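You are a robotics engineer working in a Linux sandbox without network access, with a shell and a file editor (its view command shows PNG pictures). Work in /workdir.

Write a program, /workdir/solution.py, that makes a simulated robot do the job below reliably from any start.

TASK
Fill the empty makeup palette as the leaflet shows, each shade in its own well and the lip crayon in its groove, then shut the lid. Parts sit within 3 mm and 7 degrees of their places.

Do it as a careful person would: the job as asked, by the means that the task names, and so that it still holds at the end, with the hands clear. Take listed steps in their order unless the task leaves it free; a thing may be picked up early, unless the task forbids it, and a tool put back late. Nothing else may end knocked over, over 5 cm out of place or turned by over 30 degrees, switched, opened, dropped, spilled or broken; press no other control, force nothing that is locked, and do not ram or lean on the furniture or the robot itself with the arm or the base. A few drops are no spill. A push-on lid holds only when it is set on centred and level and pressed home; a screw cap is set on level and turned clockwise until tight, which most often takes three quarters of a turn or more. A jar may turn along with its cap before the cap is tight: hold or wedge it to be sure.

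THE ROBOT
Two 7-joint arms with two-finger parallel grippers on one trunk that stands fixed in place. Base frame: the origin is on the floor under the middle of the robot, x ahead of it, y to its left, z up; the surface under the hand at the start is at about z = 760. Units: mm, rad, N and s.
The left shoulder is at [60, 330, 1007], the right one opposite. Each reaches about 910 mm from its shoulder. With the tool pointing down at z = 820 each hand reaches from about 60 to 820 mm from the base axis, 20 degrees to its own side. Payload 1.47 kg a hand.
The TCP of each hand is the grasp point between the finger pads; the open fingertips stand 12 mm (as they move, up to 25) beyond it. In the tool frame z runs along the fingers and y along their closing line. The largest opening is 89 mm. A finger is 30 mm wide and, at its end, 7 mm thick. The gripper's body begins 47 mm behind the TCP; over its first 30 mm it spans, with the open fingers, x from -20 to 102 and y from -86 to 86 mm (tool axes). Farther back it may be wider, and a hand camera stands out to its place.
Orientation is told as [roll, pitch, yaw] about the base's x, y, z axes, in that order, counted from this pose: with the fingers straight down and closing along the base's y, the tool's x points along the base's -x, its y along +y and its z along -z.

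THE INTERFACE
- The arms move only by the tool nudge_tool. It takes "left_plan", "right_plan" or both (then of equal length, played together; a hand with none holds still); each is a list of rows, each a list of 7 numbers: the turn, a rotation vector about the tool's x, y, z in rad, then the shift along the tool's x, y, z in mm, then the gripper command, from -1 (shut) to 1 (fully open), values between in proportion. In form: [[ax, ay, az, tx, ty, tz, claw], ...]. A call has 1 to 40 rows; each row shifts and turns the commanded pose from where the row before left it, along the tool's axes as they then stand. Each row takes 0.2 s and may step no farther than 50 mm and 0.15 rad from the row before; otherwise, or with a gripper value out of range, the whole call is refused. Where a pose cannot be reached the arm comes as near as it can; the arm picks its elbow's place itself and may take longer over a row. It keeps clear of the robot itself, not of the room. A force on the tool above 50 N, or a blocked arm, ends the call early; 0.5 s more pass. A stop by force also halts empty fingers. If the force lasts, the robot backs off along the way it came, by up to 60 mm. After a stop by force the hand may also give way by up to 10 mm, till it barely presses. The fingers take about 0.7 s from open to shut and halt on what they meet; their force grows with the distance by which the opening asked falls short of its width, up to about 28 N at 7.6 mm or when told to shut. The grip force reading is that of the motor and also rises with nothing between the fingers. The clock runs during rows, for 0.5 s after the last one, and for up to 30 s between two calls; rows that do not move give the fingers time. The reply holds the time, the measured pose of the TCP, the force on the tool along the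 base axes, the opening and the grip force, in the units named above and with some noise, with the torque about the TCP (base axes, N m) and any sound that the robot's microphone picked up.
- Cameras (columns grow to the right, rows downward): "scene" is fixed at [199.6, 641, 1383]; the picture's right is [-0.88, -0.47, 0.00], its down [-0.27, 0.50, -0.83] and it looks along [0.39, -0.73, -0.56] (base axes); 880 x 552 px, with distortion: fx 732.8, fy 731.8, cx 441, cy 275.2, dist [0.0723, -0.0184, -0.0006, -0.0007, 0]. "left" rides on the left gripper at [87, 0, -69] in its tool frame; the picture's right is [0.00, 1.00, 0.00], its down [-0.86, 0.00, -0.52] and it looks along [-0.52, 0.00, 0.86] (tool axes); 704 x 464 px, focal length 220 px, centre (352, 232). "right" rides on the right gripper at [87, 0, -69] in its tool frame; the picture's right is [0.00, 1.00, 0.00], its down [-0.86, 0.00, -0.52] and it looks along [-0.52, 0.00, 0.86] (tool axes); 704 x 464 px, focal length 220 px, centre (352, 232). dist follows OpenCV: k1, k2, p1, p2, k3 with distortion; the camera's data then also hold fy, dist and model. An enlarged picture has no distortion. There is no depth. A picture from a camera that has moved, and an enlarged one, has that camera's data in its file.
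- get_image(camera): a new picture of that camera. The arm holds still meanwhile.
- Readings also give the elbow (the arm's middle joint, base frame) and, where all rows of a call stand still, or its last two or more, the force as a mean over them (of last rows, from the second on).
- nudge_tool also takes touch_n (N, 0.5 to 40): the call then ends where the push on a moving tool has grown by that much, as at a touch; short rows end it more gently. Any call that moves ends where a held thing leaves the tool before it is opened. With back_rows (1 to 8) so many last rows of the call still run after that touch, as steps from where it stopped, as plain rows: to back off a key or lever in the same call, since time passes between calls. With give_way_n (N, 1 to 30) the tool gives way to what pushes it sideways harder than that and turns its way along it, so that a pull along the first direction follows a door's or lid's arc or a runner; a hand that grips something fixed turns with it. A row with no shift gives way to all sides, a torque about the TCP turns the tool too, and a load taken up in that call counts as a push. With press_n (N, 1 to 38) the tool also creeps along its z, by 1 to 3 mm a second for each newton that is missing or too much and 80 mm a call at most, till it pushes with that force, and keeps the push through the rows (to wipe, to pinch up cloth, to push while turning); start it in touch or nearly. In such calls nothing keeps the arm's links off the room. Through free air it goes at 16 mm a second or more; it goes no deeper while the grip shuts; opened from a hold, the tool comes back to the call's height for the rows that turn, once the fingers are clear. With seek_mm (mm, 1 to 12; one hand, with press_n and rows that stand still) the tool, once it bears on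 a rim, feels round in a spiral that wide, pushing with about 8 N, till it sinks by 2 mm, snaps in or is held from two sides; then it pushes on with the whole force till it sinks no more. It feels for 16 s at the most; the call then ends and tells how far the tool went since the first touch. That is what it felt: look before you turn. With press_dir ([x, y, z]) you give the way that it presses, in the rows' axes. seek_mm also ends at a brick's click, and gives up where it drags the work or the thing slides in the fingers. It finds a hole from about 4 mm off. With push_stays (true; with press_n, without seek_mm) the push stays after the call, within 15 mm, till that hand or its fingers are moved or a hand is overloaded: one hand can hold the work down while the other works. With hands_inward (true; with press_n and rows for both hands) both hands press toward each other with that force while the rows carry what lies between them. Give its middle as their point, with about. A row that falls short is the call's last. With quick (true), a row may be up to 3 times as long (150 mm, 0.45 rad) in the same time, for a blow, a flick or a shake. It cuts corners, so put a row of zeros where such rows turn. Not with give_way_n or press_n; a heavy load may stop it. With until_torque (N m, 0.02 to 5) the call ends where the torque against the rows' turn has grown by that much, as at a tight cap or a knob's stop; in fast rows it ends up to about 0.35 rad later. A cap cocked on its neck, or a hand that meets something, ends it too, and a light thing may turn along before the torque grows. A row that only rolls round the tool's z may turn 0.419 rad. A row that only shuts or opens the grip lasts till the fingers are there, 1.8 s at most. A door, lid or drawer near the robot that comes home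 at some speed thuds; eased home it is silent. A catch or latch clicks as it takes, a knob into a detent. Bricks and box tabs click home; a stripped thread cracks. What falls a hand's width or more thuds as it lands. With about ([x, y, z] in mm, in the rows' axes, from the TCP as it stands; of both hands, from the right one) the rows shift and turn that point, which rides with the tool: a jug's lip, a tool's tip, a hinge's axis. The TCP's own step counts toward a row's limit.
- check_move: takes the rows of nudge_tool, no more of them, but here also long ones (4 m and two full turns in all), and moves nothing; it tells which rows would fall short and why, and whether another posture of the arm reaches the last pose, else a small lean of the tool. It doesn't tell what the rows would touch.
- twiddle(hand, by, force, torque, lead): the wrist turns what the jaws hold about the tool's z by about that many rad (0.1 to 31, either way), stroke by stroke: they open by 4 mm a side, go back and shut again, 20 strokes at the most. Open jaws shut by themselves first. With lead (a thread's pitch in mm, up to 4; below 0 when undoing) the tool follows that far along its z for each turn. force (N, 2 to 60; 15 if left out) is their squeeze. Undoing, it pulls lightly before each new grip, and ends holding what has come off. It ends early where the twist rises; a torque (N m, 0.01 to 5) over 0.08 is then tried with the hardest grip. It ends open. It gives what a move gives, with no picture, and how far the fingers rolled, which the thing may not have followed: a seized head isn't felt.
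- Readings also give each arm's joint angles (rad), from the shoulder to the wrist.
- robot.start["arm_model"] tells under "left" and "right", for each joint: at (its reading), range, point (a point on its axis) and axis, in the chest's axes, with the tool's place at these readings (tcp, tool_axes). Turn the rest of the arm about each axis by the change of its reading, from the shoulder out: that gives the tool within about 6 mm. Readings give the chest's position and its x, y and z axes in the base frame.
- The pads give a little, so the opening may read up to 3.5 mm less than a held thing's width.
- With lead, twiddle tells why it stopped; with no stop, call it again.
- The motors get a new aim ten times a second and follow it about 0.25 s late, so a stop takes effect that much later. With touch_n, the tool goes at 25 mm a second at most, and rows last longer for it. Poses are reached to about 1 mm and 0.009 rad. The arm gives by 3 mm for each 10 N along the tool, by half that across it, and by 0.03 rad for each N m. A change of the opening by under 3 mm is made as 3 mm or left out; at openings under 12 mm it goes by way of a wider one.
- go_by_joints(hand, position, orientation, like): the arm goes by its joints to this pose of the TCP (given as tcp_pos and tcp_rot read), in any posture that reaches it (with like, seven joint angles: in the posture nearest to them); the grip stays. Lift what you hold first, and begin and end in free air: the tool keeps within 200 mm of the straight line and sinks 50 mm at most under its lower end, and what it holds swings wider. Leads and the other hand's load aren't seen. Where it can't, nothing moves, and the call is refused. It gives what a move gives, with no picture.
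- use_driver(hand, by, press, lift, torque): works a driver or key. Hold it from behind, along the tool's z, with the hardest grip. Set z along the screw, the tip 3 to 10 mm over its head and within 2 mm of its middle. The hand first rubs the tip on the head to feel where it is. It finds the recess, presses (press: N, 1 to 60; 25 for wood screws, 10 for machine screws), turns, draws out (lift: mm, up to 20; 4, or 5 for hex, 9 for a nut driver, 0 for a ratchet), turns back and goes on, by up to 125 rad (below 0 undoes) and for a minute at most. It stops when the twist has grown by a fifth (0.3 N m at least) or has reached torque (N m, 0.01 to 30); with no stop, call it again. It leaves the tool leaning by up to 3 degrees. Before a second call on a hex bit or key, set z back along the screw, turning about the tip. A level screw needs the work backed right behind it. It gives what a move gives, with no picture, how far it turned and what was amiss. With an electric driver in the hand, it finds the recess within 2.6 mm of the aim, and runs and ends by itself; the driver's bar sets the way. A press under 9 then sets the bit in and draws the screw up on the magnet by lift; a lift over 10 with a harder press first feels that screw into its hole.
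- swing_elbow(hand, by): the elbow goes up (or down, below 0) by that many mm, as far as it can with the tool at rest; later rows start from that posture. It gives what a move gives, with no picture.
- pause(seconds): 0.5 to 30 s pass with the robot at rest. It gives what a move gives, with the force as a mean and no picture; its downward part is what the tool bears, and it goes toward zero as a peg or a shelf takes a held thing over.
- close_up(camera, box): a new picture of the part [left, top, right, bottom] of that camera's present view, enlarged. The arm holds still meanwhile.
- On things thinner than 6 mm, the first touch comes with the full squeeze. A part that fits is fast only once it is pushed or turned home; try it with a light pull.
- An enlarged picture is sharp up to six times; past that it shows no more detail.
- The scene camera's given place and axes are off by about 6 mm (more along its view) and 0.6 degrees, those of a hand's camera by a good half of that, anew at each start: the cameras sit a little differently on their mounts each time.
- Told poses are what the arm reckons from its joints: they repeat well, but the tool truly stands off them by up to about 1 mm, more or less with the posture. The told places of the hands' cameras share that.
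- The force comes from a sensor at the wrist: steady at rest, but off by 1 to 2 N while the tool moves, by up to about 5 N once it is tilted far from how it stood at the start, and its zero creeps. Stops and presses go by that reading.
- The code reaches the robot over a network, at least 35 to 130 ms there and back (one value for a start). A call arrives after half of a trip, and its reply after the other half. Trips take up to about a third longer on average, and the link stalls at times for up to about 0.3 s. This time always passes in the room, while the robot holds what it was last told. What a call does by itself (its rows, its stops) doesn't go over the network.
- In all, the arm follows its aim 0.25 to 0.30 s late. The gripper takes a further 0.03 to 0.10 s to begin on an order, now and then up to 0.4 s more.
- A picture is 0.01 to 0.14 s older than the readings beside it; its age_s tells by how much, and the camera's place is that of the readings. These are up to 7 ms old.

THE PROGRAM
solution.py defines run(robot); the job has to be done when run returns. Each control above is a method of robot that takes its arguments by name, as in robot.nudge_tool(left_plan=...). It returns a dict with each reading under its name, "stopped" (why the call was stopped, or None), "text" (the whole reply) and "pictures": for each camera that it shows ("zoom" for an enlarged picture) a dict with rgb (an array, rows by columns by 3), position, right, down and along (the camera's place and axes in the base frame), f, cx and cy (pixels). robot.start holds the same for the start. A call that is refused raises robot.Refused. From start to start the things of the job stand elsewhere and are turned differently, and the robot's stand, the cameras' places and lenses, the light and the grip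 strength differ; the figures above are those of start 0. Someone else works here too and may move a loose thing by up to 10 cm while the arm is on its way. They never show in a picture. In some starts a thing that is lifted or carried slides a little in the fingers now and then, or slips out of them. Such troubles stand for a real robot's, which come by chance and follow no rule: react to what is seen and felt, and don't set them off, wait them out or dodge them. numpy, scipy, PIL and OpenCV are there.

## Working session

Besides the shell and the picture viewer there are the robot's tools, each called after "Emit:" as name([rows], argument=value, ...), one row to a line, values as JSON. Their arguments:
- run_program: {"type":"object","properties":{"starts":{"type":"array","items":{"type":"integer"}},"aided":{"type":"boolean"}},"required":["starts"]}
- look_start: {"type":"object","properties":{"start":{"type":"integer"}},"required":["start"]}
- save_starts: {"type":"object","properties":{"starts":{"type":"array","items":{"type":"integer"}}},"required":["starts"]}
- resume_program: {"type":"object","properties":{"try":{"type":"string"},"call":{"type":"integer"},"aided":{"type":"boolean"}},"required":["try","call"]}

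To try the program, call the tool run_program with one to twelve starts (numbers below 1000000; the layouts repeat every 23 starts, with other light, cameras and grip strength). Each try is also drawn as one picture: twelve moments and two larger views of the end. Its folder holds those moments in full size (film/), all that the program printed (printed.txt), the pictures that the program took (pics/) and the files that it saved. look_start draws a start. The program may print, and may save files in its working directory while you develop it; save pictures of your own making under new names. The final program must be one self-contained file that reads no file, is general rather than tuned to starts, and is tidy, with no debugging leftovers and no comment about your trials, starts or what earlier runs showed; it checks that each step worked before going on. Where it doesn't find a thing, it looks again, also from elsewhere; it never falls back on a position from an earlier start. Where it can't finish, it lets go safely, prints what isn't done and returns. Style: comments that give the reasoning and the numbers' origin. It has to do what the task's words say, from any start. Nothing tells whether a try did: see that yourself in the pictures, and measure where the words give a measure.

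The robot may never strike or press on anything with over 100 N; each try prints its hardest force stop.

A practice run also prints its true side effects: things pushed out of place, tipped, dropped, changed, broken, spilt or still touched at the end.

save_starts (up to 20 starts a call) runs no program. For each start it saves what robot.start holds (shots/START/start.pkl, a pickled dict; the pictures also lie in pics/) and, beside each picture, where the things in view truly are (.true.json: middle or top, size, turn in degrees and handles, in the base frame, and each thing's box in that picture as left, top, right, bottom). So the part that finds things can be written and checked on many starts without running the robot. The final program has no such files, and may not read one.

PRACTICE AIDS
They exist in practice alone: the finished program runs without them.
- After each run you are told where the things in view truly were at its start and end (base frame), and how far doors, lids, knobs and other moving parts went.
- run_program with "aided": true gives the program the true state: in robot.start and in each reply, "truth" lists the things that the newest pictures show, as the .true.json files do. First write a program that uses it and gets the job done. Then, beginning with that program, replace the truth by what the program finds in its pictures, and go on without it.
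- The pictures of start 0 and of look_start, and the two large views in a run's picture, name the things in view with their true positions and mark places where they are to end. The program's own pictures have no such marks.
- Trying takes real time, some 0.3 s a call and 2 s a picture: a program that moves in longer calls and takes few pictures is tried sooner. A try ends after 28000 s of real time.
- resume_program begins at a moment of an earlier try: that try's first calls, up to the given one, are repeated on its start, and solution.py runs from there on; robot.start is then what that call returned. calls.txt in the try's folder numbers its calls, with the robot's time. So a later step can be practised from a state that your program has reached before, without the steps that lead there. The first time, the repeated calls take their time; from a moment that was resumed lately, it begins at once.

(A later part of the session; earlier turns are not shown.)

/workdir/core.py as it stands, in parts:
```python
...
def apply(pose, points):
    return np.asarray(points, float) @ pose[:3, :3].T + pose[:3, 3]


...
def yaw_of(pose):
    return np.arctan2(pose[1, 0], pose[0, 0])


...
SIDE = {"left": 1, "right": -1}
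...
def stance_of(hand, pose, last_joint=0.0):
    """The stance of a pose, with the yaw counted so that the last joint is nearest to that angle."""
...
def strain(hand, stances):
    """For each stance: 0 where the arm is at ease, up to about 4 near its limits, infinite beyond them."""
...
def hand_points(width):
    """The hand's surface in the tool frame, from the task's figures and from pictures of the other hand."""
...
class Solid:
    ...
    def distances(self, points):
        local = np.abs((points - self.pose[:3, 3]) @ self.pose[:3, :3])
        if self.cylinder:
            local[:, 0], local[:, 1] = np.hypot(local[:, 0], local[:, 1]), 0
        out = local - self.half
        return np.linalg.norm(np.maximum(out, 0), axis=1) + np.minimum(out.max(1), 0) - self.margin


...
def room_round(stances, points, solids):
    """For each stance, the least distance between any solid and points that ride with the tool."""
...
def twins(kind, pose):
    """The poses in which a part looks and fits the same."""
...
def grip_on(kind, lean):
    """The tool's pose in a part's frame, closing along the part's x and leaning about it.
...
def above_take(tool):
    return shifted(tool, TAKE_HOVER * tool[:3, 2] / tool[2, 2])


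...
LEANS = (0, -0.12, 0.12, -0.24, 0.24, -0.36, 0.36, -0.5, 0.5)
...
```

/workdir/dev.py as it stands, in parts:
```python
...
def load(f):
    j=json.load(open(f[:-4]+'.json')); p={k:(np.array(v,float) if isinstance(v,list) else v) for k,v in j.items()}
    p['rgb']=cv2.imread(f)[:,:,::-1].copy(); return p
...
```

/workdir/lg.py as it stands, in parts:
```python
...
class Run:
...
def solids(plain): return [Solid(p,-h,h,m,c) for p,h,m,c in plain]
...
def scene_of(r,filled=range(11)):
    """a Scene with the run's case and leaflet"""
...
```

```bash
cd /workdir && cat src/c_find.py src/d_leaflet.py; cat st.sh; ls runs | tail -20; cat lg.py
```

```text
# ---------------------------------------------------------------------------------------------
# Finding the palette
# ---------------------------------------------------------------------------------------------

LYING = (20, 20, 0.02, 1e-4, 1e-4, 0.3)     # spread of a pose that can only slide and turn on the board


def best_match(image, draw, angles):
    """Correlate an image with draw(angle) = (template, mask). Gives (score, row, column, angle)."""
    best = (-1.0, 0, 0, 0.0)
    for angle in angles:
        template, mask = draw(angle)
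        template = (template - template[mask].mean()) * mask
        mask = mask.astype(np.float32)
        total, power, product = (cv2.filter2D(a, -1, b, borderType=cv2.BORDER_CONSTANT)
                                 for a, b in ((image, mask), (image ** 2, mask), (image, template)))
        # The floor under the variance keeps blank places from scoring.
        variance = np.maximum(power - total ** 2 / mask.sum(), 0) + 0.03 ** 2 * mask.sum()
        score = product / np.sqrt(variance * (template ** 2).sum())
        row, column = np.unravel_index(score.argmax(), score.shape)
        best = max(best, (float(score[row, column]), row, column, angle))
    return best


def turned_grid(radius, step, angle):
    """A square grid of places, as x and y in a frame that is turned by this angle."""
    axis = np.arange(-round(radius / step), round(radius / step) + 1) * step
    x, y = np.meshgrid(axis, axis, indexing="ij")
    return x * np.cos(angle) + y * np.sin(angle), y * np.cos(angle) - x * np.sin(angle)


def inside_well(well, x, y, margin):
    kind, at_x, at_y = WELLS[well]
    if kind == "round":
        return np.hypot(x - at_x, y - at_y) < HALF[kind][0] + margin
    return (np.abs(x - at_x) < HALF[kind][0] + margin) & (np.abs(y - at_y) < HALF[kind][1] + margin)


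def search_case(view, filled=(), angles=np.radians(np.arange(0, 360, 4))):
    """The palette's rough pose: the place that best looks like a dark deck with light wells."""
    step = 3.0
    flat, points = view.flattened(frame((620, 0, DECK - 2)), (330, 420), step)
    grey = flat.mean(-1)
    grey = np.where(np.isnan(grey), np.nanmedian(grey), grey)
    grey = np.clip(grey - cv2.GaussianBlur(grey, (0, 0), 25 / step), -0.4, 0.4)

    def draw(angle):
        x, y = turned_grid(140, step, angle)
        mask = (np.abs(x + 4) < CASE_HALF[0] + 4) & (np.abs(y) < CASE_HALF[1] + 8)
        light = (x < -CASE_HALF[0]) | (np.abs(y) > CASE_HALF[1])
        for well in range(len(WELLS)):
            light |= inside_well(well, x, y, 0)
            if well in filled:
                mask &= ~inside_well(well, x, y, 3)
        return light.astype(np.float32), mask

    _, row, column, angle = best_match(grey, draw, angles)
    return level(*points[row, column, :2], DECK, angle)


def fit_case(view, rough, filled=(), spread=LYING, reaches=(10, 7, 4, 2, 1.2), hiding=()):
    """The palette's pose from a rough one, or None where too little of its outline is there."""
    hiding = [*hiding, *(Solid.of_part(WELLS[well][0], seat_of(rough, well), -0.3) for well in filled)]
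    pose, matches = fit(view, case_outline(filled), rough, spread, reaches, hiding=hiding)
    hits = matches.hits(pose, PLAY + 0.2 if filled else 0.4)
    lengthwise = np.abs(matches.tangents @ EY) > 0.7
    enough = min((hits & lengthwise).sum(), (hits & ~lengthwise).sum()) >= 10
    return pose if enough and hits.sum() > 0.5 * matches.in_view.sum() else None


def lid_angle(view, case):
    """The angle at which the open lid's frame best shows as bars that differ from both their sides, or None."""
    front, side = RAIL - LID_LENGTH, CASE_HALF[1] - RAIL
    rails = [(np.linspace((front, 25 * s, 0), (front, 110 * s, 0), 16), -EX) for s in (-1, 1)]
    rails += [(np.linspace((-120, side * s, 0), (-60, side * s, 0), 10), s * EY) for s in (-1, 1)]
    sections = np.vstack([line[:, None] + [w * RAIL * out + h * LID_THICKNESS * EZ for w in (0, 1) for h in (0, 1)]
                          for line, out in rails])
    along = np.vstack([np.tile(np.cross(EZ, out), (len(line), 1)) for line, out in rails])

    def score(angle):
        lid = lid_pose(case, angle)
        corners = view.project(apply(lid, sections))
        middle = corners.mean(1)
        normal = unit(view.project(apply(lid, sections.mean(1) + along)) - middle)[:, ::-1] * (1, -1)
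        half = np.abs(((corners - middle[:, None]) * normal[:, None]).sum(-1)).max(1, keepdims=True)
        offsets = np.hstack([-half - 2, -np.maximum(half - 1.5, 0), np.maximum(half - 1.5, 0), half + 2])
        colours = sample(view.log, middle[:, None] + offsets[..., None] * normal[:, None])
        steps = np.linalg.norm(colours[:, (0, 3)] - colours[:, (1, 2)], axis=-1).min(1)
        copper = (colours[:, 1:3, 0] - colours[:, 1:3, 1]).mean(1) > 0.1
        return (np.minimum(np.nan_to_num(steps) / 0.3, 1) * (0.5 + 0.5 * copper)).mean()

    best, angle = max((score(angle), angle) for angle in np.radians(np.arange(55, 124, 0.25)))  # lower down it falls
    say("  lid seen", np.degrees(angle), best)
    return min(angle, LID_OPEN) if best > 0.55 else None


def calibrate(sightings, case):
    """The palette's pose and each camera's mount, from pictures with the hands placed and turned differently.

    `sightings` maps each hand to its pairs of (told camera pose, palette's pose in that camera's frame).
    The deck is known to be level and at DECK.
    """
    hands = list(sightings)
    corners = np.array([(x, y, 0) for x in (-45, 45) for y in (-90, 90)])
    spread = np.tile([2.5] * 3 + [0.004] * 3, len(hands))   # the mounts' stated scatter, for each axis

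    def unpack(numbers):
        mounts = {hand: moved(np.eye(4), numbers[3 + 6 * i:9 + 6 * i]) for i, hand in enumerate(hands)}
        return case @ level(numbers[0], numbers[1], 0, numbers[2]), mounts

    def errors(numbers):    # in mm, which is about how truly the arm knows its pose
        pose, mounts = unpack(numbers)
        return np.concatenate([(apply(told @ mounts[hand] @ seen, corners) - apply(pose, corners)).ravel()
                               for hand in hands for told, seen in sightings[hand]] + [numbers[3:] / spread])

    best = least_squares(errors, np.zeros(3 + 6 * len(hands)), loss="soft_l1", x_scale="jac")
    return unpack(best.x)


# ---------------------------------------------------------------------------------------------
# Finding the parts
# ---------------------------------------------------------------------------------------------

class Part:
    """A pan or the crayon where it was last seen. `quality` is 3 where all of its outline showed."""

    def __init__(self, kind, pose, colour, quality):
        self.kind, self.pose, self.quality, self.colours = kind, pose, quality, [colour]

    def absorb(self, seen):
        """Take in a new sighting of the same part."""
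        self.pose = seen.pose
        self.colours += seen.colours

    @property
    def burnt(self):
        """Whether it was seen only where sunlight burns its colour out."""
        return np.max(self.colours, axis=1).min() > 245

    @property
    def shade(self):
        return np.median([shade(colour) for colour in self.colours if self.burnt or max(colour) <= 245], axis=0)

    def may_be(self, other):
        return self.burnt or other.burnt or np.linalg.norm(self.shade - other.shade) < 0.5


ANYHOW = (20, 20, 8, 0.3, 0.3, 2.0)     # spread of a loose part's pose: it may lean on the board's edge
WELL_SEEN = 2.3     # wrong fits reach a quality of about 2


def trace_line(view, top):
    """Pixels of the first thin line met on rays from the middle of `top`, with their angles and radii."""
    angles = np.arange(72) * np.pi / 36
    radii = np.arange(3.0, 26.0, 0.2)
    out = np.c_[np.cos(angles), np.sin(angles), np.zeros(len(angles))]
    rays, beside = out[:, None] * radii[:, None], np.cross(EZ, out)[:, None]
    pixels = view.project(apply(top, rays))
    colours = np.mean([sample(view.log, view.project(apply(top, rays + t * beside))) for t in (-0.5, 0, 0.5)], axis=0)
    span = int(np.ceil(max(1.0, 2.2 / view.scale(top[:3, 3])) / 0.2))
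    response = np.nan_to_num(strength(THIN_LINE, colours[:, :-2 * span], colours[:, span:-span], colours[:, 2 * span:]))
    response = cv2.GaussianBlur(response, (5, 1), 0)
    grain = np.percentile(response[:, :15], 95)     # the rays' first 3 mm are plain
    floor = np.maximum(max(FAINTEST[THIN_LINE], 1.7 * grain), 0.25 * response.max(1, keepdims=True))
    peak = (response > floor) & (response >= cv2.dilate(response, np.ones((1, 7), np.uint8)))
    met = np.flatnonzero(peak.any(1))
    first = peak.argmax(1)[met] + span
    return pixels[met, first], angles[met], radii[first]


def fit_pan(view, kind, start, prior, spread, reaches, hiding):
    """The pan whose outline lies within reach of that of `start`, as a Part, or None."""
    pose, matches = fit(view, OUTLINES[kind], start, spread, reaches, prior, hiding)
    line, edge = matches.share(pose, THIN_LINE), matches.share(pose, STEP)
    if line < 0.6 or edge < 0.3:
        return None
    patch = np.stack(np.meshgrid(*[np.linspace(-9, 9, 10)] * 2, [LINE_Z]), -1)[:, :, 0]
    colour = np.nanmedian(sample(view.rgb, view.project(apply(pose, patch))), axis=(0, 1))
    return Part(kind, pose, colour, 2 * line + edge)


def traced_pans(view, rough, kinds=("square", "round"), spread=ANYHOW, hiding=()):
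    """The fits of each kind to a pan whose top covers the middle of the top of `rough`."""
    to_top = frame(LINE_Z * EZ)
    pixels, _, _ = trace_line(view, rough @ to_top)
    if len(pixels) < 30:
        return
    # Tracing again from the line's own middle spreads the points evenly round it.
    middle = np.percentile(view.on_plane(pixels, rough @ to_top), (12, 88), axis=0).mean(0)
    centred = rough @ frame((*middle, 0))
    pixels, angles, radii = trace_line(view, centred @ to_top)
    if len(pixels) < 30:
        return
    bulge = np.clip(radii - np.median(radii), -3, 3) @ np.exp(4j * angles)
    for kind in kinds:
        def errors(pose):
            at = view.on_plane(pixels, pose @ to_top)
            return (np.abs(at).max(1) if kind == "square" else np.linalg.norm(at, axis=1)) - LINE[kind]

        # A square's corners are where the traced line bulges.
        yaw = wrap(np.angle(bulge) / 4 + np.pi / 4, np.pi / 2) if kind == "square" and spread[5] > 0.5 else 0
        prior, pose = rough @ level(0, 0, 0, yaw), centred @ level(0, 0, 0, yaw)
        free = (*spread[:5], spread[5] if kind == "square" else 1e-3)
        for noise in (1.5, 0.5):
            pose = solve(errors, pose, prior, free, noise)
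        if (np.abs(errors(pose)) < 0.7).sum() >= 30:
            yield fit_pan(view, kind, pose, prior, free, (1.2, 0.8, 0.6), hiding)


def best_seen(fits):
    """The best of some fits, or None. A later one has to be clearly better than an earlier one."""
    best = None
    for seen in filter(None, fits):
        if seen.quality > (best.quality + 0.1 if best else WELL_SEEN):
            best = seen
    return best


def search_pans(view, middle, half):
    """All pans whose middles lie in a rectangle of the table."""
    step = 0.5
    flat, points = view.flattened(frame((*middle, BOARD + 13)), np.add(half, 24), step)
    outside = np.isnan(flat).any(-1)
    smooth = cv2.GaussianBlur(np.nan_to_num(flat), (0, 0), 1.0)
    slope = np.sqrt(sum((cv2.Sobel(smooth, -1, *order) ** 2).sum(-1) for order in ((1, 0), (0, 1))))
    edges = (slope > 4 * np.median(slope[~outside])) if not outside.all() else outside
    count, labels, stats, _ = cv2.connectedComponentsWithStats(edges.astype(np.uint8))
    edges = (stats[:, cv2.CC_STAT_AREA] > 25)[labels] & edges | outside
    # A pan's top is a plain patch with room for a circle of 8 to 19 mm radius.
    room = cv2.distanceTransform((~edges).astype(np.uint8), cv2.DIST_L2, 5) * step
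    peaks = (room >= cv2.dilate(room, np.ones((25, 25), np.uint8))) & (room > 7) & (room < 19)
    pans, tried = [], []
    for place in points[peaks][np.argsort(-room[peaks])]:
        if (np.abs(place[:2] - middle) > half).any() or any(np.linalg.norm(place - p) < 8 for p in tried):
            continue
        tried.append(place)
        pan = best_seen(traced_pans(view, frame(place - HALF["square"][2] * EZ)))
        if pan and pan.quality > 2.5 and all(gap(pan.pose, other.pose) > 15 for other in pans):
            pans.append(pan)
    return pans


def fit_crayon(view, rough, spread=(10, 20, 4, 0.1, 1e-3, 0.3), hiding=()):
    """The crayon as a Part, or None."""
    # Its tilt is weakly seen, so that is set free only once the rest fits.
    pose, _ = fit(view, crayon_outline, rough, (*spread[:3], 0.01, *spread[4:]), (7, 5, 3), hiding=hiding)
    pose, matches = fit(view, crayon_outline, pose, spread, (3, 2, 1.2, 0.8, 0.6), rough, hiding)
    hits = matches.hits(pose)
    along = np.abs(matches.points[:, 1])
    band, end = np.isclose(along, BAND), along > HALF["crayon"][1] - 2
    # A highlight may run along the crayon, so the reddest of several lines counts.
    body = np.stack(np.meshgrid(np.linspace(-40, 40, 17), (-4, 0, 4), 0), -1)[:, :, 0, (1, 0, 2)]
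    red = np.nan_to_num(redness(sample(view.log, view.project(apply(pose, body))))).max(0) > 0.35
    # The band needn't show: between the fingers it lies in deep shade. One end is enough.
    quality = 1.5 * (hits[~band & ~end].mean() + min(hits[end].sum() / 10, 1))
    return Part("crayon", pose, (1, 1, 1), quality) if red.mean() > 0.5 else None   # its shade doesn't matter


def rough_crayon(view, middle, half):
    """The pose of a red bar with no red round it near a rectangle of the table, or None."""
    step = 1.5
    flat, points = view.flattened(frame((*middle, BOARD + 7)), np.add(half, 60), step)
    red = np.clip(np.nan_to_num(redness(flat)) - 0.25, 0, 0.4).astype(np.float32)
    radius, half_length, _ = HALF["crayon"]

    def draw(angle):
        x, y = turned_grid(60, step, angle)
        bar = (np.abs(x) < radius) & (np.abs(y) < half_length)
        return bar.astype(np.float32), (np.abs(x) < radius + 9) & (np.abs(y) < half_length + 9)

    score, row, column, angle = best_match(red, draw, np.radians(np.arange(0, 180, 3)))
    return level(*points[row, column], angle) if score > 0.65 else None


def fit_part(view, kind, rough, spread=ANYHOW, hiding=()):
    """The part of this kind near a rough pose, or None. It is first looked for just there, and at that tilt."""
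    free = np.array(spread, float)
    free[{"crayon": 4, "round": 5, "square": []}[kind]] = 1e-3      # a turn about its own axis can't be seen
    firm = np.minimum(free, (20, 20, 1.0, 0.01, 0.01, 0.1))
    if kind == "crayon":
        return best_seen(fit_crayon(view, rough, loose, hiding) for loose in (firm, np.minimum(free, 6 * firm)))
    start, _ = fit(view, OUTLINES[kind], rough, firm, (3, 2), hiding=hiding)
    return best_seen([fit_pan(view, kind, start, rough, free, (1.2, 0.8, 0.6), hiding),
                      fit_pan(view, kind, rough, rough, free, (5, 4, 3, 2, 1.2, 0.8, 0.6), hiding),
                      *traced_pans(view, rough, (kind,), spread, hiding)])


def bare_board(view, case):
    """Places round the palette, and how far each is from anything but plain board."""
    step = 2.0
    flat, points = view.flattened(frame((case[0, 3] - 80, case[1, 3], BOARD)), (150, 290), step)
    # Shadows change the brightness but hardly the tint; pegs, parts and the board's rim make sharp steps.
    tint = np.exp(flat) - 24
    tint /= tint.mean(-1, keepdims=True)
    from_case = Solid(case, (-64, -116, -14), (64, 116, 0)).distances(points.reshape(-1, 3)).reshape(points.shape[:2])
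    board = np.nanmedian(tint[(from_case > 15) & (from_case < 40)], axis=0)
    sharp = np.linalg.norm(flat - cv2.GaussianBlur(flat, (0, 0), 2.0), axis=-1)
    plain = (np.linalg.norm(tint - board, axis=-1) < 0.22) & (sharp < 0.1) & (from_case > 0)
    plain[[0, -1]] = plain[:, [0, -1]] = False
    return points, cv2.distanceTransform(plain.astype(np.uint8), cv2.DIST_L2, 5) * step


# ---------------------------------------------------------------------------------------------
# Reading the leaflet
# ---------------------------------------------------------------------------------------------

def drawing_outline(_eye):
    edge, out = ring("square", np.multiply(CASE_HALF, DRAWING_SCALE), 72, 0.9)
    return [(edge, np.cross(EZ, out), out, RISE)]


def search_drawing(view, case):
    """The rough pose of the drawing "from above": an upright dark deck with coloured wells, on light paper."""
    step = 1.0

    def draw(angle):
        x, y = np.divide(turned_grid(56, step, angle), DRAWING_SCALE)
        wells = np.any([inside_well(well, x, y, -1) for well in range(len(WELLS))], axis=0)
        paper = (np.abs(x) > CASE_HALF[0]) | (np.abs(y) > CASE_HALF[1])
        return (paper + 0.6 * wells).astype(np.float32), (np.abs(x) < CASE_HALF[0] + 22) & (np.abs(y) < CASE_HALF[1] + 6)

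    found = []
    for behind in range(100, 220, 20):
        plane = frame((case[0, 3] + behind, case[1, 3], DRAWING_Z), turn((LEAFLET_LEAN - np.pi / 2) * EY))
        flat, points = view.flattened(plane, (90, 260), step)
        bright = flat.max(-1)
        bright = np.where(np.isnan(bright), np.nanmedian(bright), bright)
        score, row, column, angle = best_match(bright, draw, np.radians((-4, 0, 4)))
        found.append((score, behind, frame(points[row, column], plane[:3, :3] @ turn(angle * EZ))))
    return max(found)[2]


def read_drawing(view, rough):
    """The leaflet's pose and the colour of each pan's well, or None where the drawing isn't seen whole."""
    pose, matches = fit(view, drawing_outline, rough, (20, 20, 30, 0.1, 0.03, 0.1), (4, 3, 2, 1, 0.6))
    if matches.share(pose, RISE) < 0.7:
        return None
    patch = np.stack(np.meshgrid(*[np.linspace(-8, 8, 7)] * 2, [0]), -1)[:, :, 0]

    def seen(x, y):
        return sample(view.rgb, view.project(apply(pose, (patch + (x, y, 0)) * DRAWING_SCALE))).reshape(-1, 3)

    wells = np.array([seen(x, y) for _, x, y in WELLS[:10]])
    # A well is of one colour unless the lid's frame crosses it.
    if not np.log(wells + 25).std(1).max() < 0.1:
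        return None
    # The bare paper above and below the drawing tells the colour of the light.
    paper = np.nanmedian(np.vstack([seen(x, y) for x in (-95, 95) for y in (-80, -40, 40, 80)]), axis=0)
    return pose, np.median(wells, axis=1) / paper


def shade(colour):
    """A colour as a point in the plane. Hue counts most: sunlight changes brightness and bleaches."""
    red, green, blue = np.asarray(colour, float) / max(colour)
    point = np.array([red - (green + blue) / 2, (green - blue) * np.sqrt(0.75)])
    return point / (np.linalg.norm(point) + 0.15)
#!/bin/sh
# summary of the say logs of a run
for d in runs/$1*; do echo "== $d stirs $(grep -c stir $d/say.txt) seats $(grep -c '  seat' $d/say.txt) spots $(grep -c '  down' $d/say.txt) $(grep '  touch\|  press' $d/say.txt | awk '{printf "%s ", ($1=="press") ? "p"$2 : $2}')"; grep "TROUBLE\|no case\|hidden\|not there\|wrong\|short\|thud" $d/say.txt | cut -c1-90 | sort | uniq -c; done
021_start4
022_start4
023_start0
023_start1
023_start2
023_start3
023_start5
023_start6
024_start0
025_start3
025_start7
025_start8
025_start9
026_start9
027_start10
027_start11
027_start12
027_start13
027_start14
027_start15
"""access to the logs of a run"""
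from dev import *
import core
from core import *
np.set_printoptions(suppress=True,precision=2,linewidth=200)
class Run:
    def __init__(s,prefix):
        s.dir=sorted(glob.glob('runs/'+prefix+'*'))[-1]; s.log=pickle.load(open(s.dir+'/dump.pkl','rb'))
        s.pics=sorted(glob.glob(s.dir+'/pics/*_zoom.png'),key=lambda f:int(f.split('/')[-1].split('_')[0]))
    def view(s,e): return View(load(s.pics[e['view']['index']]),e['view']['mount'])
def solids(plain): return [Solid(p,-h,h,m,c) for p,h,m,c in plain]
def refit(r,e):
    v=r.view(e)
    if e['what']=='part': return core._fit_part(v,e['kind'],e['rough'],e['spread'],solids(e['hiding']))
    if e['what']=='case': return core._fit_case(v,e['rough'],e['filled'],e['spread'],e['reaches'],solids(e['hiding']))
def crop(im,v,pt,k,h=300,w=300):
    c=((v.project(np.asarray(pt,float))+.5)*k).astype(int); im=im[::-1,::-1]
    im=np.pad(im,((h,h),(w,w),(0,0))); return im[c[1]:c[1]+2*h,c[0]:c[0]+2*w][::-1,::-1]
def scene_of(r,filled=range(11)):
    """a Scene with the run's case and leaflet"""
    sc=Scene.__new__(Scene); sc.loose=[]; sc.seated={w:None for w in filled}; sc.lid=LID_OPEN
    e=[e for e in r.log if e['what']=='lid'][0]; sc.case=e['case']; k=e['view']['index']
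    mounts={x['view']['hand']:x['view']['mount'] for x in r.log if x['view']}
    a,b=(View(load(r.pics[i]),mounts['right']) for i in (k-2,k-1))
    sc.leaflet=read_drawing(b,search_drawing(a,sc.case))[0]
    return sc
```

```bash
cd /workdir && cat runs/027_start13/say.txt | cut -c1-170 | head -150; ls runs/027_start13; cat t_j.py | head -30
```

```text
  lid seen 119.75 0.87
  round done {0: 0.04, 1: 0.07, 2: 0.14, 3: 0.07, 4: 0.09, 5: 0.06, 6: 0.07, 7: 0.08, 8: 0.13, 9: 0.07, 10: 0.0} 11
case [678.69 -62.61 780.  ] 0.92 [array([-0.33,  3.55,  0.44]), array([ 0.31,  0.88, -8.36])]
well 0 [ 522.3  -264.9   772.26] [0.09 0.02] True 63.2 49.4
  direct 3.52 right 42.0
  take right [ 521.23 -264.23  772.63] change [0.91 0.87 0.37] [-0.95  0.26 -0.03] 2.94
  held [ 1.11 -0.14  0.14] [ 1.59  0.23 -0.19] 2.73
   case [0.56 1.06 0.64] [-0.15  0.06  0.02]
   in [-0.04 -0.43 -0.09] drop 0.0
   case [-0.77 -0.86  0.02] [ 0.18  0.04 -0.17]
  seat 0 [ 0.33 -0.42  0.03] [ 0.02 -0.02  0.16] 3.0
well 1 [577.21 116.32 772.16] [ 0.07 -0.  ] False 65.8 92.4
  direct 2.69 right 42.0
  take right [577.85 115.46 772.84] change [1.02 0.34 0.68] [ 0.36  0.65 -0.13] 3.0
  held [ 0.51  0.62 -0.18] [-1.1   0.09  0.13] 2.97
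   case [ 0.46 -0.73 -0.13] [ 0.24 -0.03  0.23]
   in [-0.05  0.08  0.4 ] drop 0.0
   case [0.32 0.51 0.19] [ 0.06  0.06 -0.16]
  seat 1 [ 0.23 -0.18 -0.11] [-0.03  0.05  0.5 ] 3.0
well 2 [ 730.66 -232.58  771.47] [ 0.1  -0.09] False 119.7 116.7
  direct 3.09 right 42.0
  take right [ 730.29 -232.37  772.42] change [ 0.19 -0.38  0.95] [ 0.4   0.06 -0.01] 3.0
  held [ 0.95 -0.07  0.23] [-1.65  0.05  0.02] 2.95
   case [-0.41 -0.75  0.14] [0.11 0.03 0.07]
   in [ 0.18 -0.07  0.02] drop 0.0
   case [0.05 0.59 0.43] [-0.07  0.11 -0.04]
  seat 2 [-0.05  0.1  -0.06] [-0.02  0.02  0.2 ] 3.0
well 3 [755.61 178.49 772.78] [0.07 0.02] False 148.8 145.6
  by spot 1.12 left [578.89  77.22 773.  ]
  take left [687.01 177.72 772.41] change [-1.39  0.26  0.52] [ 0.47 -0.04  0.39] 3.0
  down [-0.09  0.28 -0.67] [0.5, -0.3, 2.3]
well 3 [755.61 178.49 772.78] [0.07 0.02] False 178.4 159.5
TROUBLE its part can't be reached
  lid seen 119.5 0.87
well 3 [755.77 178.6  772.18] [0.07 0.02] False 193.0 189.8
TROUBLE its part can't be reached
  lid seen 120.0 0.86
well 3 [755.68 178.42 772.25] [0.07 0.02] False 207.9 204.6
TROUBLE its part can't be reached
  lid seen 120.25 0.87
well 3 [755.83 178.43 771.98] [0.07 0.02] False 222.7 219.5
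TROUBLE its part can't be reached
  lid seen 119.75 0.86
well 3 [755.65 178.61 772.24] [0.07 0.02] False 237.5 234.3
TROUBLE its part can't be reached
  lid seen 120.0 0.87
well 3 [755.69 178.35 772.  ] [0.07 0.02] False 252.3 249.1
TROUBLE its part can't be reached
  lid seen 119.75 0.88
well 3 [755.64 178.47 772.2 ] [0.07 0.02] False 267.1 264.0
  direct 15.43 left 36.0
  by spot 15.74 left [578.96  -2.69 773.  ]
  take left [755.51 177.53 772.77] change [-0.82  0.49  0.56] [-1.14  1.75  0.24] 2.98
  held [-0.35 -0.04  0.43] [ 0.6  -0.13  0.47] 2.88
   case [-0.34 -0.58  0.08] [-0.08 -0.06  0.14]
   in [-0.15 -0.16  0.1 ] drop 0.0
   case [0.06 0.8  0.46] [-0.07 -0.03 -0.04]
  seat 3 [-0.07 -0.61 -0.08] [ 0.06  0.   -0.27] 3.0
well 4 [ 772.85 -318.34  772.07] [-0.01 -0.09] False 307.6 278.6
  direct 2.01 right 42.0
  take right [ 772.92 -317.36  773.  ] change [0.79 0.58 0.92] [0.05 0.38 0.27] 3.0
  held [ 0.83 -0.75  1.12] [-0.12 -0.17  0.13] 2.67
   case [0.66 0.79 0.45] [-0.06  0.19 -0.06]
   in [-0.11 -0.19  0.21] drop 0.25
   case [-0.51 -1.05  0.6 ] [ 0.41  0.14 -0.11]
  seat 4 [ 0.42 -0.71 -0.05] [ 0.03 -0.01 -0.22] 3.0
well 5 [531.12  35.43 771.41] [-0.01 -0.05] False 317.1 346.7
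  direct 1.11 right 42.0
  take right [531.02  35.59 772.83] change [-0.13  0.16  1.41] [-0.23 -0.15  0.08] 3.0
  held [ 0.55  0.71 -0.29] [-0.61 -0.09  0.28] 3.0
   case [ 0.95 -0.1   0.18] [ 0.3   0.03 -0.19]
   in [-0.25  0.33  1.36] drop 0.0
   case [-0.62  0.34  0.35] [-0.06  0.11  0.25]
  seat 5 [ 0.54 -0.71 -0.08] [0.02 0.04 0.03] 3.0
well 6 [579.52  76.13 770.87] [-0.07 -0.  ] False 385.7 382.8
  direct 1.09 right 42.0
  take right [578.39  75.8  772.69] change [1.15 0.34 1.81] [-0.81  0.47 -0.44] 3.0
  held [ 0.84 -0.14 -0.48] [ 0.23  0.4  -0.42] 2.98
   case [-0.65  0.17  0.13] [-0.07 -0.01 -0.03]
   in [ 0.43 -0.39  4.43] drop 0.0
   stir [ 0.23 -0.39 -0.57] [-0.2, -1.4, 2.4]
   case [0.91 0.24 0.56] [-0.07  0.13 -0.08]
  seat 6 [-0.42  0.08 -0.12] [-0.05 -0.04  0.44] 3.0
well 7 [ 572.96 -290.71  771.24] [0.01 0.08] False 433.8 426.0
  direct 1.36 right 42.0
  take right [ 571.66 -291.    772.18] change [1.04 0.73 1.01] [-2.5  -5.25 -0.19] 2.81
  held [0.55 0.18 0.85] [-0.22  0.12 -0.33] 2.84
   case [-0.64 -0.21  0.54] [-0.05  0.12 -0.14]
   in [ 0.08 -0.58  3.93] drop 0.06
   stir [-0.32 -0.38 -0.77] [-2.4, -3.0, 3.1]
   case [0.47 0.51 0.16] [-0.18  0.15  0.13]
  seat 7 [ 0.14  0.09 -0.15] [-0.03 -0.06  0.16] 2.94
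well 8 [602.94 218.69 770.  ] [0.11 0.08] False 481.2 473.3
  direct 7.47 right 48.0
  by spot 2.01 left [549.23  18.23 773.  ]
  take left [603.01 218.21 770.49] change [-0.07  0.57  0.37] [-0.48  0.05 -0.  ] 2.98
  down [-1.73 -0.33  0.66] [-0.7, 0.2, 4.2]
well 8 [548.06  18.98 772.09] [0.11 0.07] False 544.1 502.6
  direct 1.62 right 48.0
  take right [547.97  18.5  772.89] change [ 0.48 -0.09  0.8 ] [ 0.37  0.16 -0.  ] 3.0
  held [ 0.7   0.2  -0.31] [ 0.11  0.17 -0.  ] 2.92
   case [-0.22 -1.33 -0.43] [-0.01  0.06  0.16]
   in [-0.08  0.24  0.57] drop 0.0
   case [-0.09  1.51  0.6 ] [-0.25 -0.01 -0.24]
  seat 8 [ 0.76 -0.   -0.14] [-0.06  0.05  0.  ] 2.81
well 9 [ 679.03 -248.36  773.01] [ 0.06 -0.03] False 590.0 581.6
  direct 1.02 right 48.0
  take right [ 678.54 -247.89  773.  ] change [ 0.47  0.49 -0.01] [-0.09  0.43  0.  ] 3.0
  held [0.89 0.71 1.3 ] [ 0.55 -0.26 -0.  ] 2.88
   case [ 0.26 -0.23 -0.27] [ 0.01  0.27 -0.14]
   in [-0.23 -0.39  0.5 ] drop 0.65
   case [-0.13 -0.07  0.44] [-0.34  0.15  0.16]
  seat 9 [-1.26 -0.02 -0.1 ] [ 0.05 -0.04  0.  ] 2.97
well 10 [567.25 -88.27 773.66] [0. 0.] False 643.8 635.7
  direct 2.94 right 26.0
  take right [567.42 -87.88 773.  ] change [ 0.38  0.19 -0.66] [-0.32 -0.    0.18] 2.95
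  held [ 0.57 -0.44  0.78] [ 0.15  0.   -0.02] 2.57
   case [ 0.45 -1.08  0.04] [ 0.47  0.11 -0.09]
   in [-0.07 -0.1   2.57] drop 2.92
   stir [ 0.43 -0.4   2.27] [1.1, -0.5, 2.4]
   case [-0.81  0.82  0.32] [0.07 0.24 0.07]
  seat 10 [ 0.74 -1.1   0.17] [0.01 0.   0.06] 3.0
   case [ 0.39  0.4  -0.04] [ 0.12  0.01 -0.06]
  seat 0 [-0.03 -0.15  0.04] [ 0.01 -0.02  0.27] 3.0
   case [ 0.65 -0.21 -0.19] [0.02 0.02 0.16]
  seat 1 [ 0.18 -0.56 -0.04] [-0.02  0.02  0.3 ] 3.0
   case [-0.51  0.2   0.47] [-0.14 -0.   -0.16]
  seat 2 [ 0.27 -0.08 -0.14] [-0.04  0.03  0.24] 3.0
   case [-0.42  0.04  0.52] [-0.29  0.01  0.03]
  seat 3 [-0.16 -0.71 -0.12] [ 0.07 -0.01  0.06] 3.0
   case [ 0.06 -1.23  1.22] [0.56 0.18 0.15]
  seat 4 [ 0.67 -0.55 -0.1 ] [ 0.05  0.01 -0.15] 3.0
   case [ 0.8   0.89 -0.  ] [ 0.08 -0.01  0.23]
  seat 5 [ 0.42 -0.87 -0.04] [ 0.03  0.03 -0.18] 2.97
   case [-0.59  0.44  0.52] [-0.23 -0.04 -0.37]
  seat 6 [-0.48  0.3  -0.12] [-0.05 -0.06  0.51] 3.0
   case [0.13 0.12 0.49] [-0.42  0.15  0.04]
  seat 7 [ 0.12  0.24 -0.11] [-0.05 -0.03  0.11] 3.0
   case [-0.25  0.04  0.71] [-0.29  0.   -0.03]
  seat 8 [ 0.81 -0.01 -0.15] [-0.04  0.05  0.  ] 2.81
   case [-0.15 -0.17  0.26] [-0.36  0.12 -0.01]
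  seat 9 [-1.35 -0.15 -0.08] [ 0.03 -0.05  0.  ] 3.0
   case [-0.03 -0.43  0.29] [0.05 0.29 0.01]
  seat 10 [ 0.68 -1.08  0.2 ] [-0.01 -0.    0.28] 3.0
lid right [839.12 -63.33 916.91   0.     0.19  -0.57] [644.82 -65.76 853.01   0.     0.19  -0.57]
  swung None [-0.1, -0.4, -0.3]
  touch 7.01 [0.5, -1.4, 1.6] False
  press 6 6.41 [-1.1, -0.1, 4.9] False
  press 12 5.11 [-3.7, 1.9, 11.0] False
    ['heard: click'] 863.5
calls.txt
dump.pkl
film
film.png
pics
printed.txt
say.txt
solution.py
from lg import *
for n in ('025_start7','025_start3','025_start8','025_start9','024_start0','023_start1'):
    sc=scene_of(Run(n))
    c,h,st=lid_path(sc.case,LID_OPEN,.3,sc.solids(without=['lid']))
    if h is None: print(n,'NONE'); continue
    R=find_route(h,np.r_[400,440*SIDE[h],1020,0,0,0.],st[0],hand_points(0),sc.solids(margin=4))
    print(n,round(c,1),h,st[0],'room',[round(float(room_round(st[:1],hand_points(0),[s])[0]+s.margin),1) for s in sc.solids()[2:5]],R and len(R))
    if '9' in n:
        p=Part('square',level(719,323,773,np.radians(18)),(1,1,1),3); sc.loose=[p]; sc.seated={w:None for w in range(5)}
        m=best_move('square',p.pose,seat_of(sc.case,5),sc.solids(without=[p])); print(m.cost,m.hand,m.opening)
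```

```bash
cd /workdir && tail -22 runs/027_start11/say.txt | cut -c1-170; tail -14 runs/027_start11/calls.txt | cut -c1-250; ./st.sh 027
```

```text
  seat 4 [ 0.04 -1.3  -0.06] [ 0.04 -0.    0.02] 3.0
   case [ 0.02  0.65 -0.63] [-0.03 -0.04 -0.27]
  seat 5 [ 0.53 -1.16 -0.02] [ 0.02  0.02 -0.05] 3.0
   case [-0.15  0.52 -0.34] [-0.35 -0.14 -0.07]
  seat 6 [-0.21 -1.18 -0.06] [0.04 0.01 0.02] 3.0
   case [0.06 0.3  0.32] [-0.47  0.08  0.02]
  seat 7 [-0.08  0.26 -0.12] [-0.06 -0.02  0.06] 2.97
   case [-0.3   0.45  1.01] [-0.37 -0.08  0.22]
  seat 8 [ 1.1  -0.62 -0.17] [-0.04  0.08  0.  ] 3.0
   case [ 0.4  -1.56 -0.47] [-0.17  0.15 -0.01]
  seat 9 [-0.36 -0.33 -0.03] [-0.   -0.01  0.  ] 2.84
   case [0.13 0.23 0.39] [0.03 0.32 0.03]
  seat 10 [-0.18 -0.55  0.28] [-0.    0.   -0.09] 3.0
lid right [800.53 -73.94 916.31   0.     0.16  -0.45] [606.47 -74.05 852.77   0.     0.16  -0.45]
  swung None [0.5, 0.2, 0.6]
  touch 6.78 [0.0, -0.1, 0.8] False
  press 6 6.08 [-1.8, 1.6, 5.4] False
  press 12 4.88 [-4.2, 3.6, 10.7] False
    stop: stopped in row 3 (left hand): the force on the tool passed its limit at 50 N (the readings are from after the 
    ['heard: click'] 584.8
  press 20 1.38 [-0.4, 0.7, 1.6] True
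  touch 1.28 [0.0, 0.0, 0.8] True
385 574.5 s nudge_tool
386 575.7 s nudge_tool
387 581.2 s nudge_tool
388 582.4 s nudge_tool
389 583.7 s nudge_tool
390 584.8 s nudge_tool
391 586.0 s nudge_tool
392 588.5 s nudge_tool
393 589.9 s nudge_tool
394 593.5 s nudge_tool
395 594.7 s nudge_tool
396 596.0 s nudge_tool
397 597.2 s nudge_tool
398 598.4 s nudge_tool
== runs/027_start10 stirs 4 seats 22 spots 0 6.58 p6 p12 1.98 
      1 TROUBLE the part slipped out
== runs/027_start11 stirs 4 seats 22 spots 0 6.78 p6 p12 p20 1.28 
== runs/027_start12 stirs 4 seats 22 spots 2 6.71 p6 p12 p20 1.51 
      1   not there
      1 TROUBLE the right arm was stopped in row 6 (right hand): the held thing left the tool; the
== runs/027_start13 stirs 3 seats 22 spots 2 7.01 p6 p12 p20 1.61 
      6 TROUBLE its part can't be reached
== runs/027_start14 stirs 3 seats 24 spots 0 6.71 p6 p12 1.61 
== runs/027_start15 stirs 4 seats 22 spots 0 6.98 p6 p12 1.98 
```

```bash
cd /workdir && ls runs/027_start13/film | head -20; cat > t_k.py <<'EOF'
from lg import *
r=Run('027_start13'); sc=scene_of(r,range(3))
print(sc.case[:3,3], sc.leaflet[:3,3], np.degrees(yaw_of(sc.leaflet)))
es=[e for e in r.log if e['what']=='part' and e['result'] and abs(e['result'][0][0,3]-755.6)<3 and abs(e['result'][0][1,3]-178)<3]
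for e in es[:3]: print(e['by'], e['result'][0][:3,3], np.degrees(yaw_of(e['result'][0])), e['kind'])
pose=es[0]['result'][0]; kind=es[0]['kind']
S=sc.solids()
names=['table','deck','lid','tab','leaflet','p0','p1','p2']
for hand in SIDE:
  for lean in LEANS:
    g=grip_on(kind,lean)
    for tw in twins(kind,pose):
        tool=tw@g; lo,hi=stance_of(hand,tool),stance_of(hand,above_take(tool))
        st=strain(hand,[lo,hi]).max()
        if np.isfinite(st):
            print(hand,lean,round(lo[3],2),round(st,1),{n:round(float(room_round(np.linspace(lo,hi,4),hand_points(36),[s]).min()),1) for n,s in zip(names,S) if room_round(np.linspace(lo,hi,4),hand_points(36),[s]).min()<5})
EOF
python3 t_k.py
```

```text
00_0s.png
01_39s.png
02_75s.png
03_111s.png
04_155s.png
05_220s.png
06_274s.png
07_386s.png
08_539s.png
09_665s.png
10_779s.png
11_876s.png
[678.69 -62.61 780.  ] [ 835.27 -145.86  821.53] -0.9723930869061371
look_at/recover [755.77 178.6  772.18] 23.34665263731658 square
look_at/recover [755.68 178.42 772.25] 23.40226995976784 square
look_at/recover [755.83 178.43 771.98] 23.252814117085496 square
left -0.12 1.98 0.7 {'leaflet': -6.8}
left -0.12 3.55 0.1 {'leaflet': -15.1}
left 0.12 5.12 0.7 {'leaflet': -6.8}
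left 0.12 0.41 0.1 {'leaflet': -3.9}
left -0.24 1.98 0.0 {'leaflet': -5.9}
left -0.24 3.55 0.0 {'leaflet': -5.1}
left 0.24 5.12 0.0 {'leaflet': -5.9}
left 0.24 0.41 0.0 {'leaflet': -5.1}
left -0.36 1.98 0.0 {'leaflet': -4.0}
left -0.36 3.55 0.0 {'leaflet': -3.2}
left 0.36 5.12 0.0 {'leaflet': -4.0}
left 0.36 0.41 0.0 {'leaflet': -3.2}
left -0.5 1.98 0.0 {'leaflet': -2.0}
left -0.5 3.55 0.0 {'leaflet': -0.4}
left 0.5 5.12 0.0 {'leaflet': -2.0}
left 0.5 0.41 0.0 {'leaflet': -0.4}
```

View /workdir/runs/027_start13/film/06_274s.png

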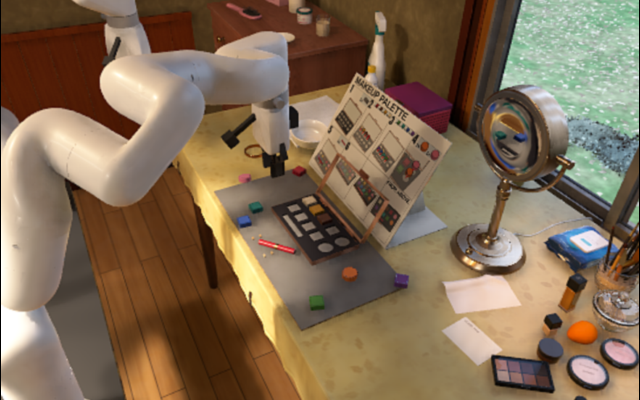

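```bash
cd /workdir && cat >> t_k.py <<'EOF'
L=S[4]; print(L.pose, L.half, L.margin)
for lean,yw in ((0.12,.41),(0.24,.41),(0.5,.41),(0.12,5.12),(0,0.41)):
    g=grip_on(kind,lean)
    for tw in twins(kind,pose):
        tool=tw@g; lo=stance_of('left',tool)
        if abs(lo[3]-yw)<.1:
            P=hand_points(36); d=L.distances(apply(tool,P)); i=d.argmin(); print(lean,lo,P[i],apply(tool,P)[i],d[i], strain('left',lo))
EOF
python3 t_k.py | tail -11
```

```text
left 0.5 5.12 0.0 {'leaflet': -2.0}
left 0.5 0.41 0.0 {'leaflet': -0.4}
[[  0.53  -0.05  -0.84 882.55]
 [ -0.01   1.    -0.06   5.87]
 [  0.85   0.04   0.53 890.88]
 [  0.     0.     0.     1.  ]] [157.5 214.   12.5] 4.0
0.12 [757.07 179.04 799.02   0.41   0.05  -0.1 ] [-15.5  -25.    24.26] [783.64 163.38 776.61] -3.9199434437965284 [0.08]
0.24 [758.26 179.55 800.32   0.41   0.1   -0.21] [-15.5  -25.    24.26] [787.17 164.89 780.24] -5.055151811583567 [0.]
0.5 [753.34 177.42 801.77   0.41   0.2   -0.45] [-15.5  -25.    24.26] [786.34 164.49 787.7 ] -0.3525561397605337 [0.]
0.12 [756.42 177.4  799.02   5.12  -0.11  -0.04] [-15.5   25.    24.26] [786.49 170.56 776.61] -6.779401275992431 [0.63]
0 [755.92 178.55 797.35   0.41   0.     0.01] [-15.5  -25.    24.26] [779.91 161.79 772.92] -2.639089903797652 [1.99]
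```

```bash
cd /workdir && ls shots | tr '\n' ' '; cat truth.py | head -40; python3 - <<'EOF'
import json,glob
f=glob.glob('shots/13/pics/*scene*.true.json')[0]
d=json.load(open(f))
for t in (d if isinstance(d,list) else d.get('things',d)): print(str(t)[:260])
EOF
```

```text
0 1 10 11 12 13 14 15 16 17 18 19 2 20 21 22 3 4 5 6 7 8 9 import json
def truth(s):
    th={}
    for c in ['scene','left','right']:
        for t in json.load(open(f'/workdir/shots/{s%23}/pics/000_{c}.true.json'))['things']:
            th[(t['name'],tuple(t['centre']))]=t
    return list(th.values())
{'name': 'refill case', 'centre': [679.0, -63.0, 773.0], 'size': [232.0, 128.0, 14.0], 'yaw': -89.0, 'tilt': 0, 'foot_top_z': [766.0, 780.0], 'box': [372, 267, 494, 367]}
{'name': 'eyeshadow refill', 'centre': [522.0, -265.0, 773.0], 'size': [30.0, 30.0, 14.0], 'yaw': 104.0, 'tilt': 0, 'foot_top_z': [766.0, 780.0], 'box': [386, 405, 413, 431]}
{'name': 'eyeshadow refill', 'centre': [578.0, 116.0, 773.0], 'size': [30.0, 30.0, 14.0], 'yaw': -162.0, 'tilt': 0, 'foot_top_z': [766.0, 780.0], 'box': [332, 266, 354, 284]}
{'name': 'eyeshadow refill', 'centre': [731.0, -232.0, 773.0], 'size': [30.0, 30.0, 14.0], 'yaw': -147.0, 'tilt': 0, 'foot_top_z': [766.0, 780.0], 'box': [491, 352, 514, 374]}
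{'name': 'eyeshadow refill', 'centre': [756.0, 179.0, 773.0], 'size': [30.0, 30.0, 14.0], 'yaw': -67.0, 'tilt': 0, 'foot_top_z': [766.0, 780.0], 'box': [401, 228, 421, 245]}
{'name': 'eyeshadow refill', 'centre': [773.0, -318.0, 773.0], 'size': [30.0, 30.0, 14.0], 'yaw': 140.0, 'tilt': 0, 'foot_top_z': [766.0, 780.0], 'box': [542, 377, 562, 398]}
{'name': 'eyeshadow refill', 'centre': [531.0, 35.0, 773.0], 'size': [30.0, 30.0, 14.0], 'yaw': 176.0, 'tilt': 0, 'foot_top_z': [766.0, 780.0], 'box': [325, 297, 346, 316]}
{'name': 'eyeshadow refill', 'centre': [688.0, 178.0, 773.0], 'size': [30.0, 30.0, 14.0], 'yaw': 7.0, 'tilt': 0, 'foot_top_z': [766.0, 780.0], 'box': [372, 237, 392, 253]}
{'name': 'eyeshadow refill', 'centre': [573.0, -290.0, 773.0], 'size': [30.0, 30.0, 14.0], 'yaw': 161.0, 'tilt': 0, 'foot_top_z': [766.0, 780.0], 'box': [425, 407, 447, 429]}
{'name': 'blush refill', 'centre': [603.0, 219.0, 770.0], 'size': [36.0, 36.0, 14.0], 'yaw': -112.0, 'tilt': 12, 'foot_top_z': [759.0, 782.0], 'box': [328, 240, 346, 253]}
{'name': 'blush refill', 'centre': [679.0, -249.0, 773.0], 'size': [36.0, 36.0, 14.0], 'yaw': 92.0, 'tilt': 0, 'foot_top_z': [766.0, 780.0], 'box': [470, 368, 492, 389]}
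{'name': 'lip crayon', 'centre': [568.0, -88.0, 773.0], 'size': [95.0, 14.0, 14.0], 'yaw': -49.0, 'tilt': 0, 'foot_top_z': [766.0, 780.0], 'box': [355, 330, 407, 351]}
{'name': 'project board', 'centre': [644.0, -63.0, 765.0], 'size': [540.0, 270.0, 11.0], 'yaw': -89.0, 'tilt': 0, 'foot_top_z': [760.0, 771.0], 'box': [292, 232, 555, 458]}
{'name': 'refill case lid', 'centre': [788.0, -61.0, 833.0], 'handles': [[823.0, -60.0, 892.0]], 'moves': 'turns', 'axis': [-0.01, 1.0, 0.0], 'pivot': [745.0, -62.0, 780.0], 'now': 120.0, 'shut_open': [0.0, 120.0], 'box': [434, 211, 536, 336]}
{'name': 'bangle', 'centre': [687.0, 348.0, 765.0], 'size': [68.0, 68.0, 10.0], 'yaw': -92.0, 'tilt': 0, 'foot_top_z': [760.0, 770.0], 'box': [335, 199, 366, 218]}
```

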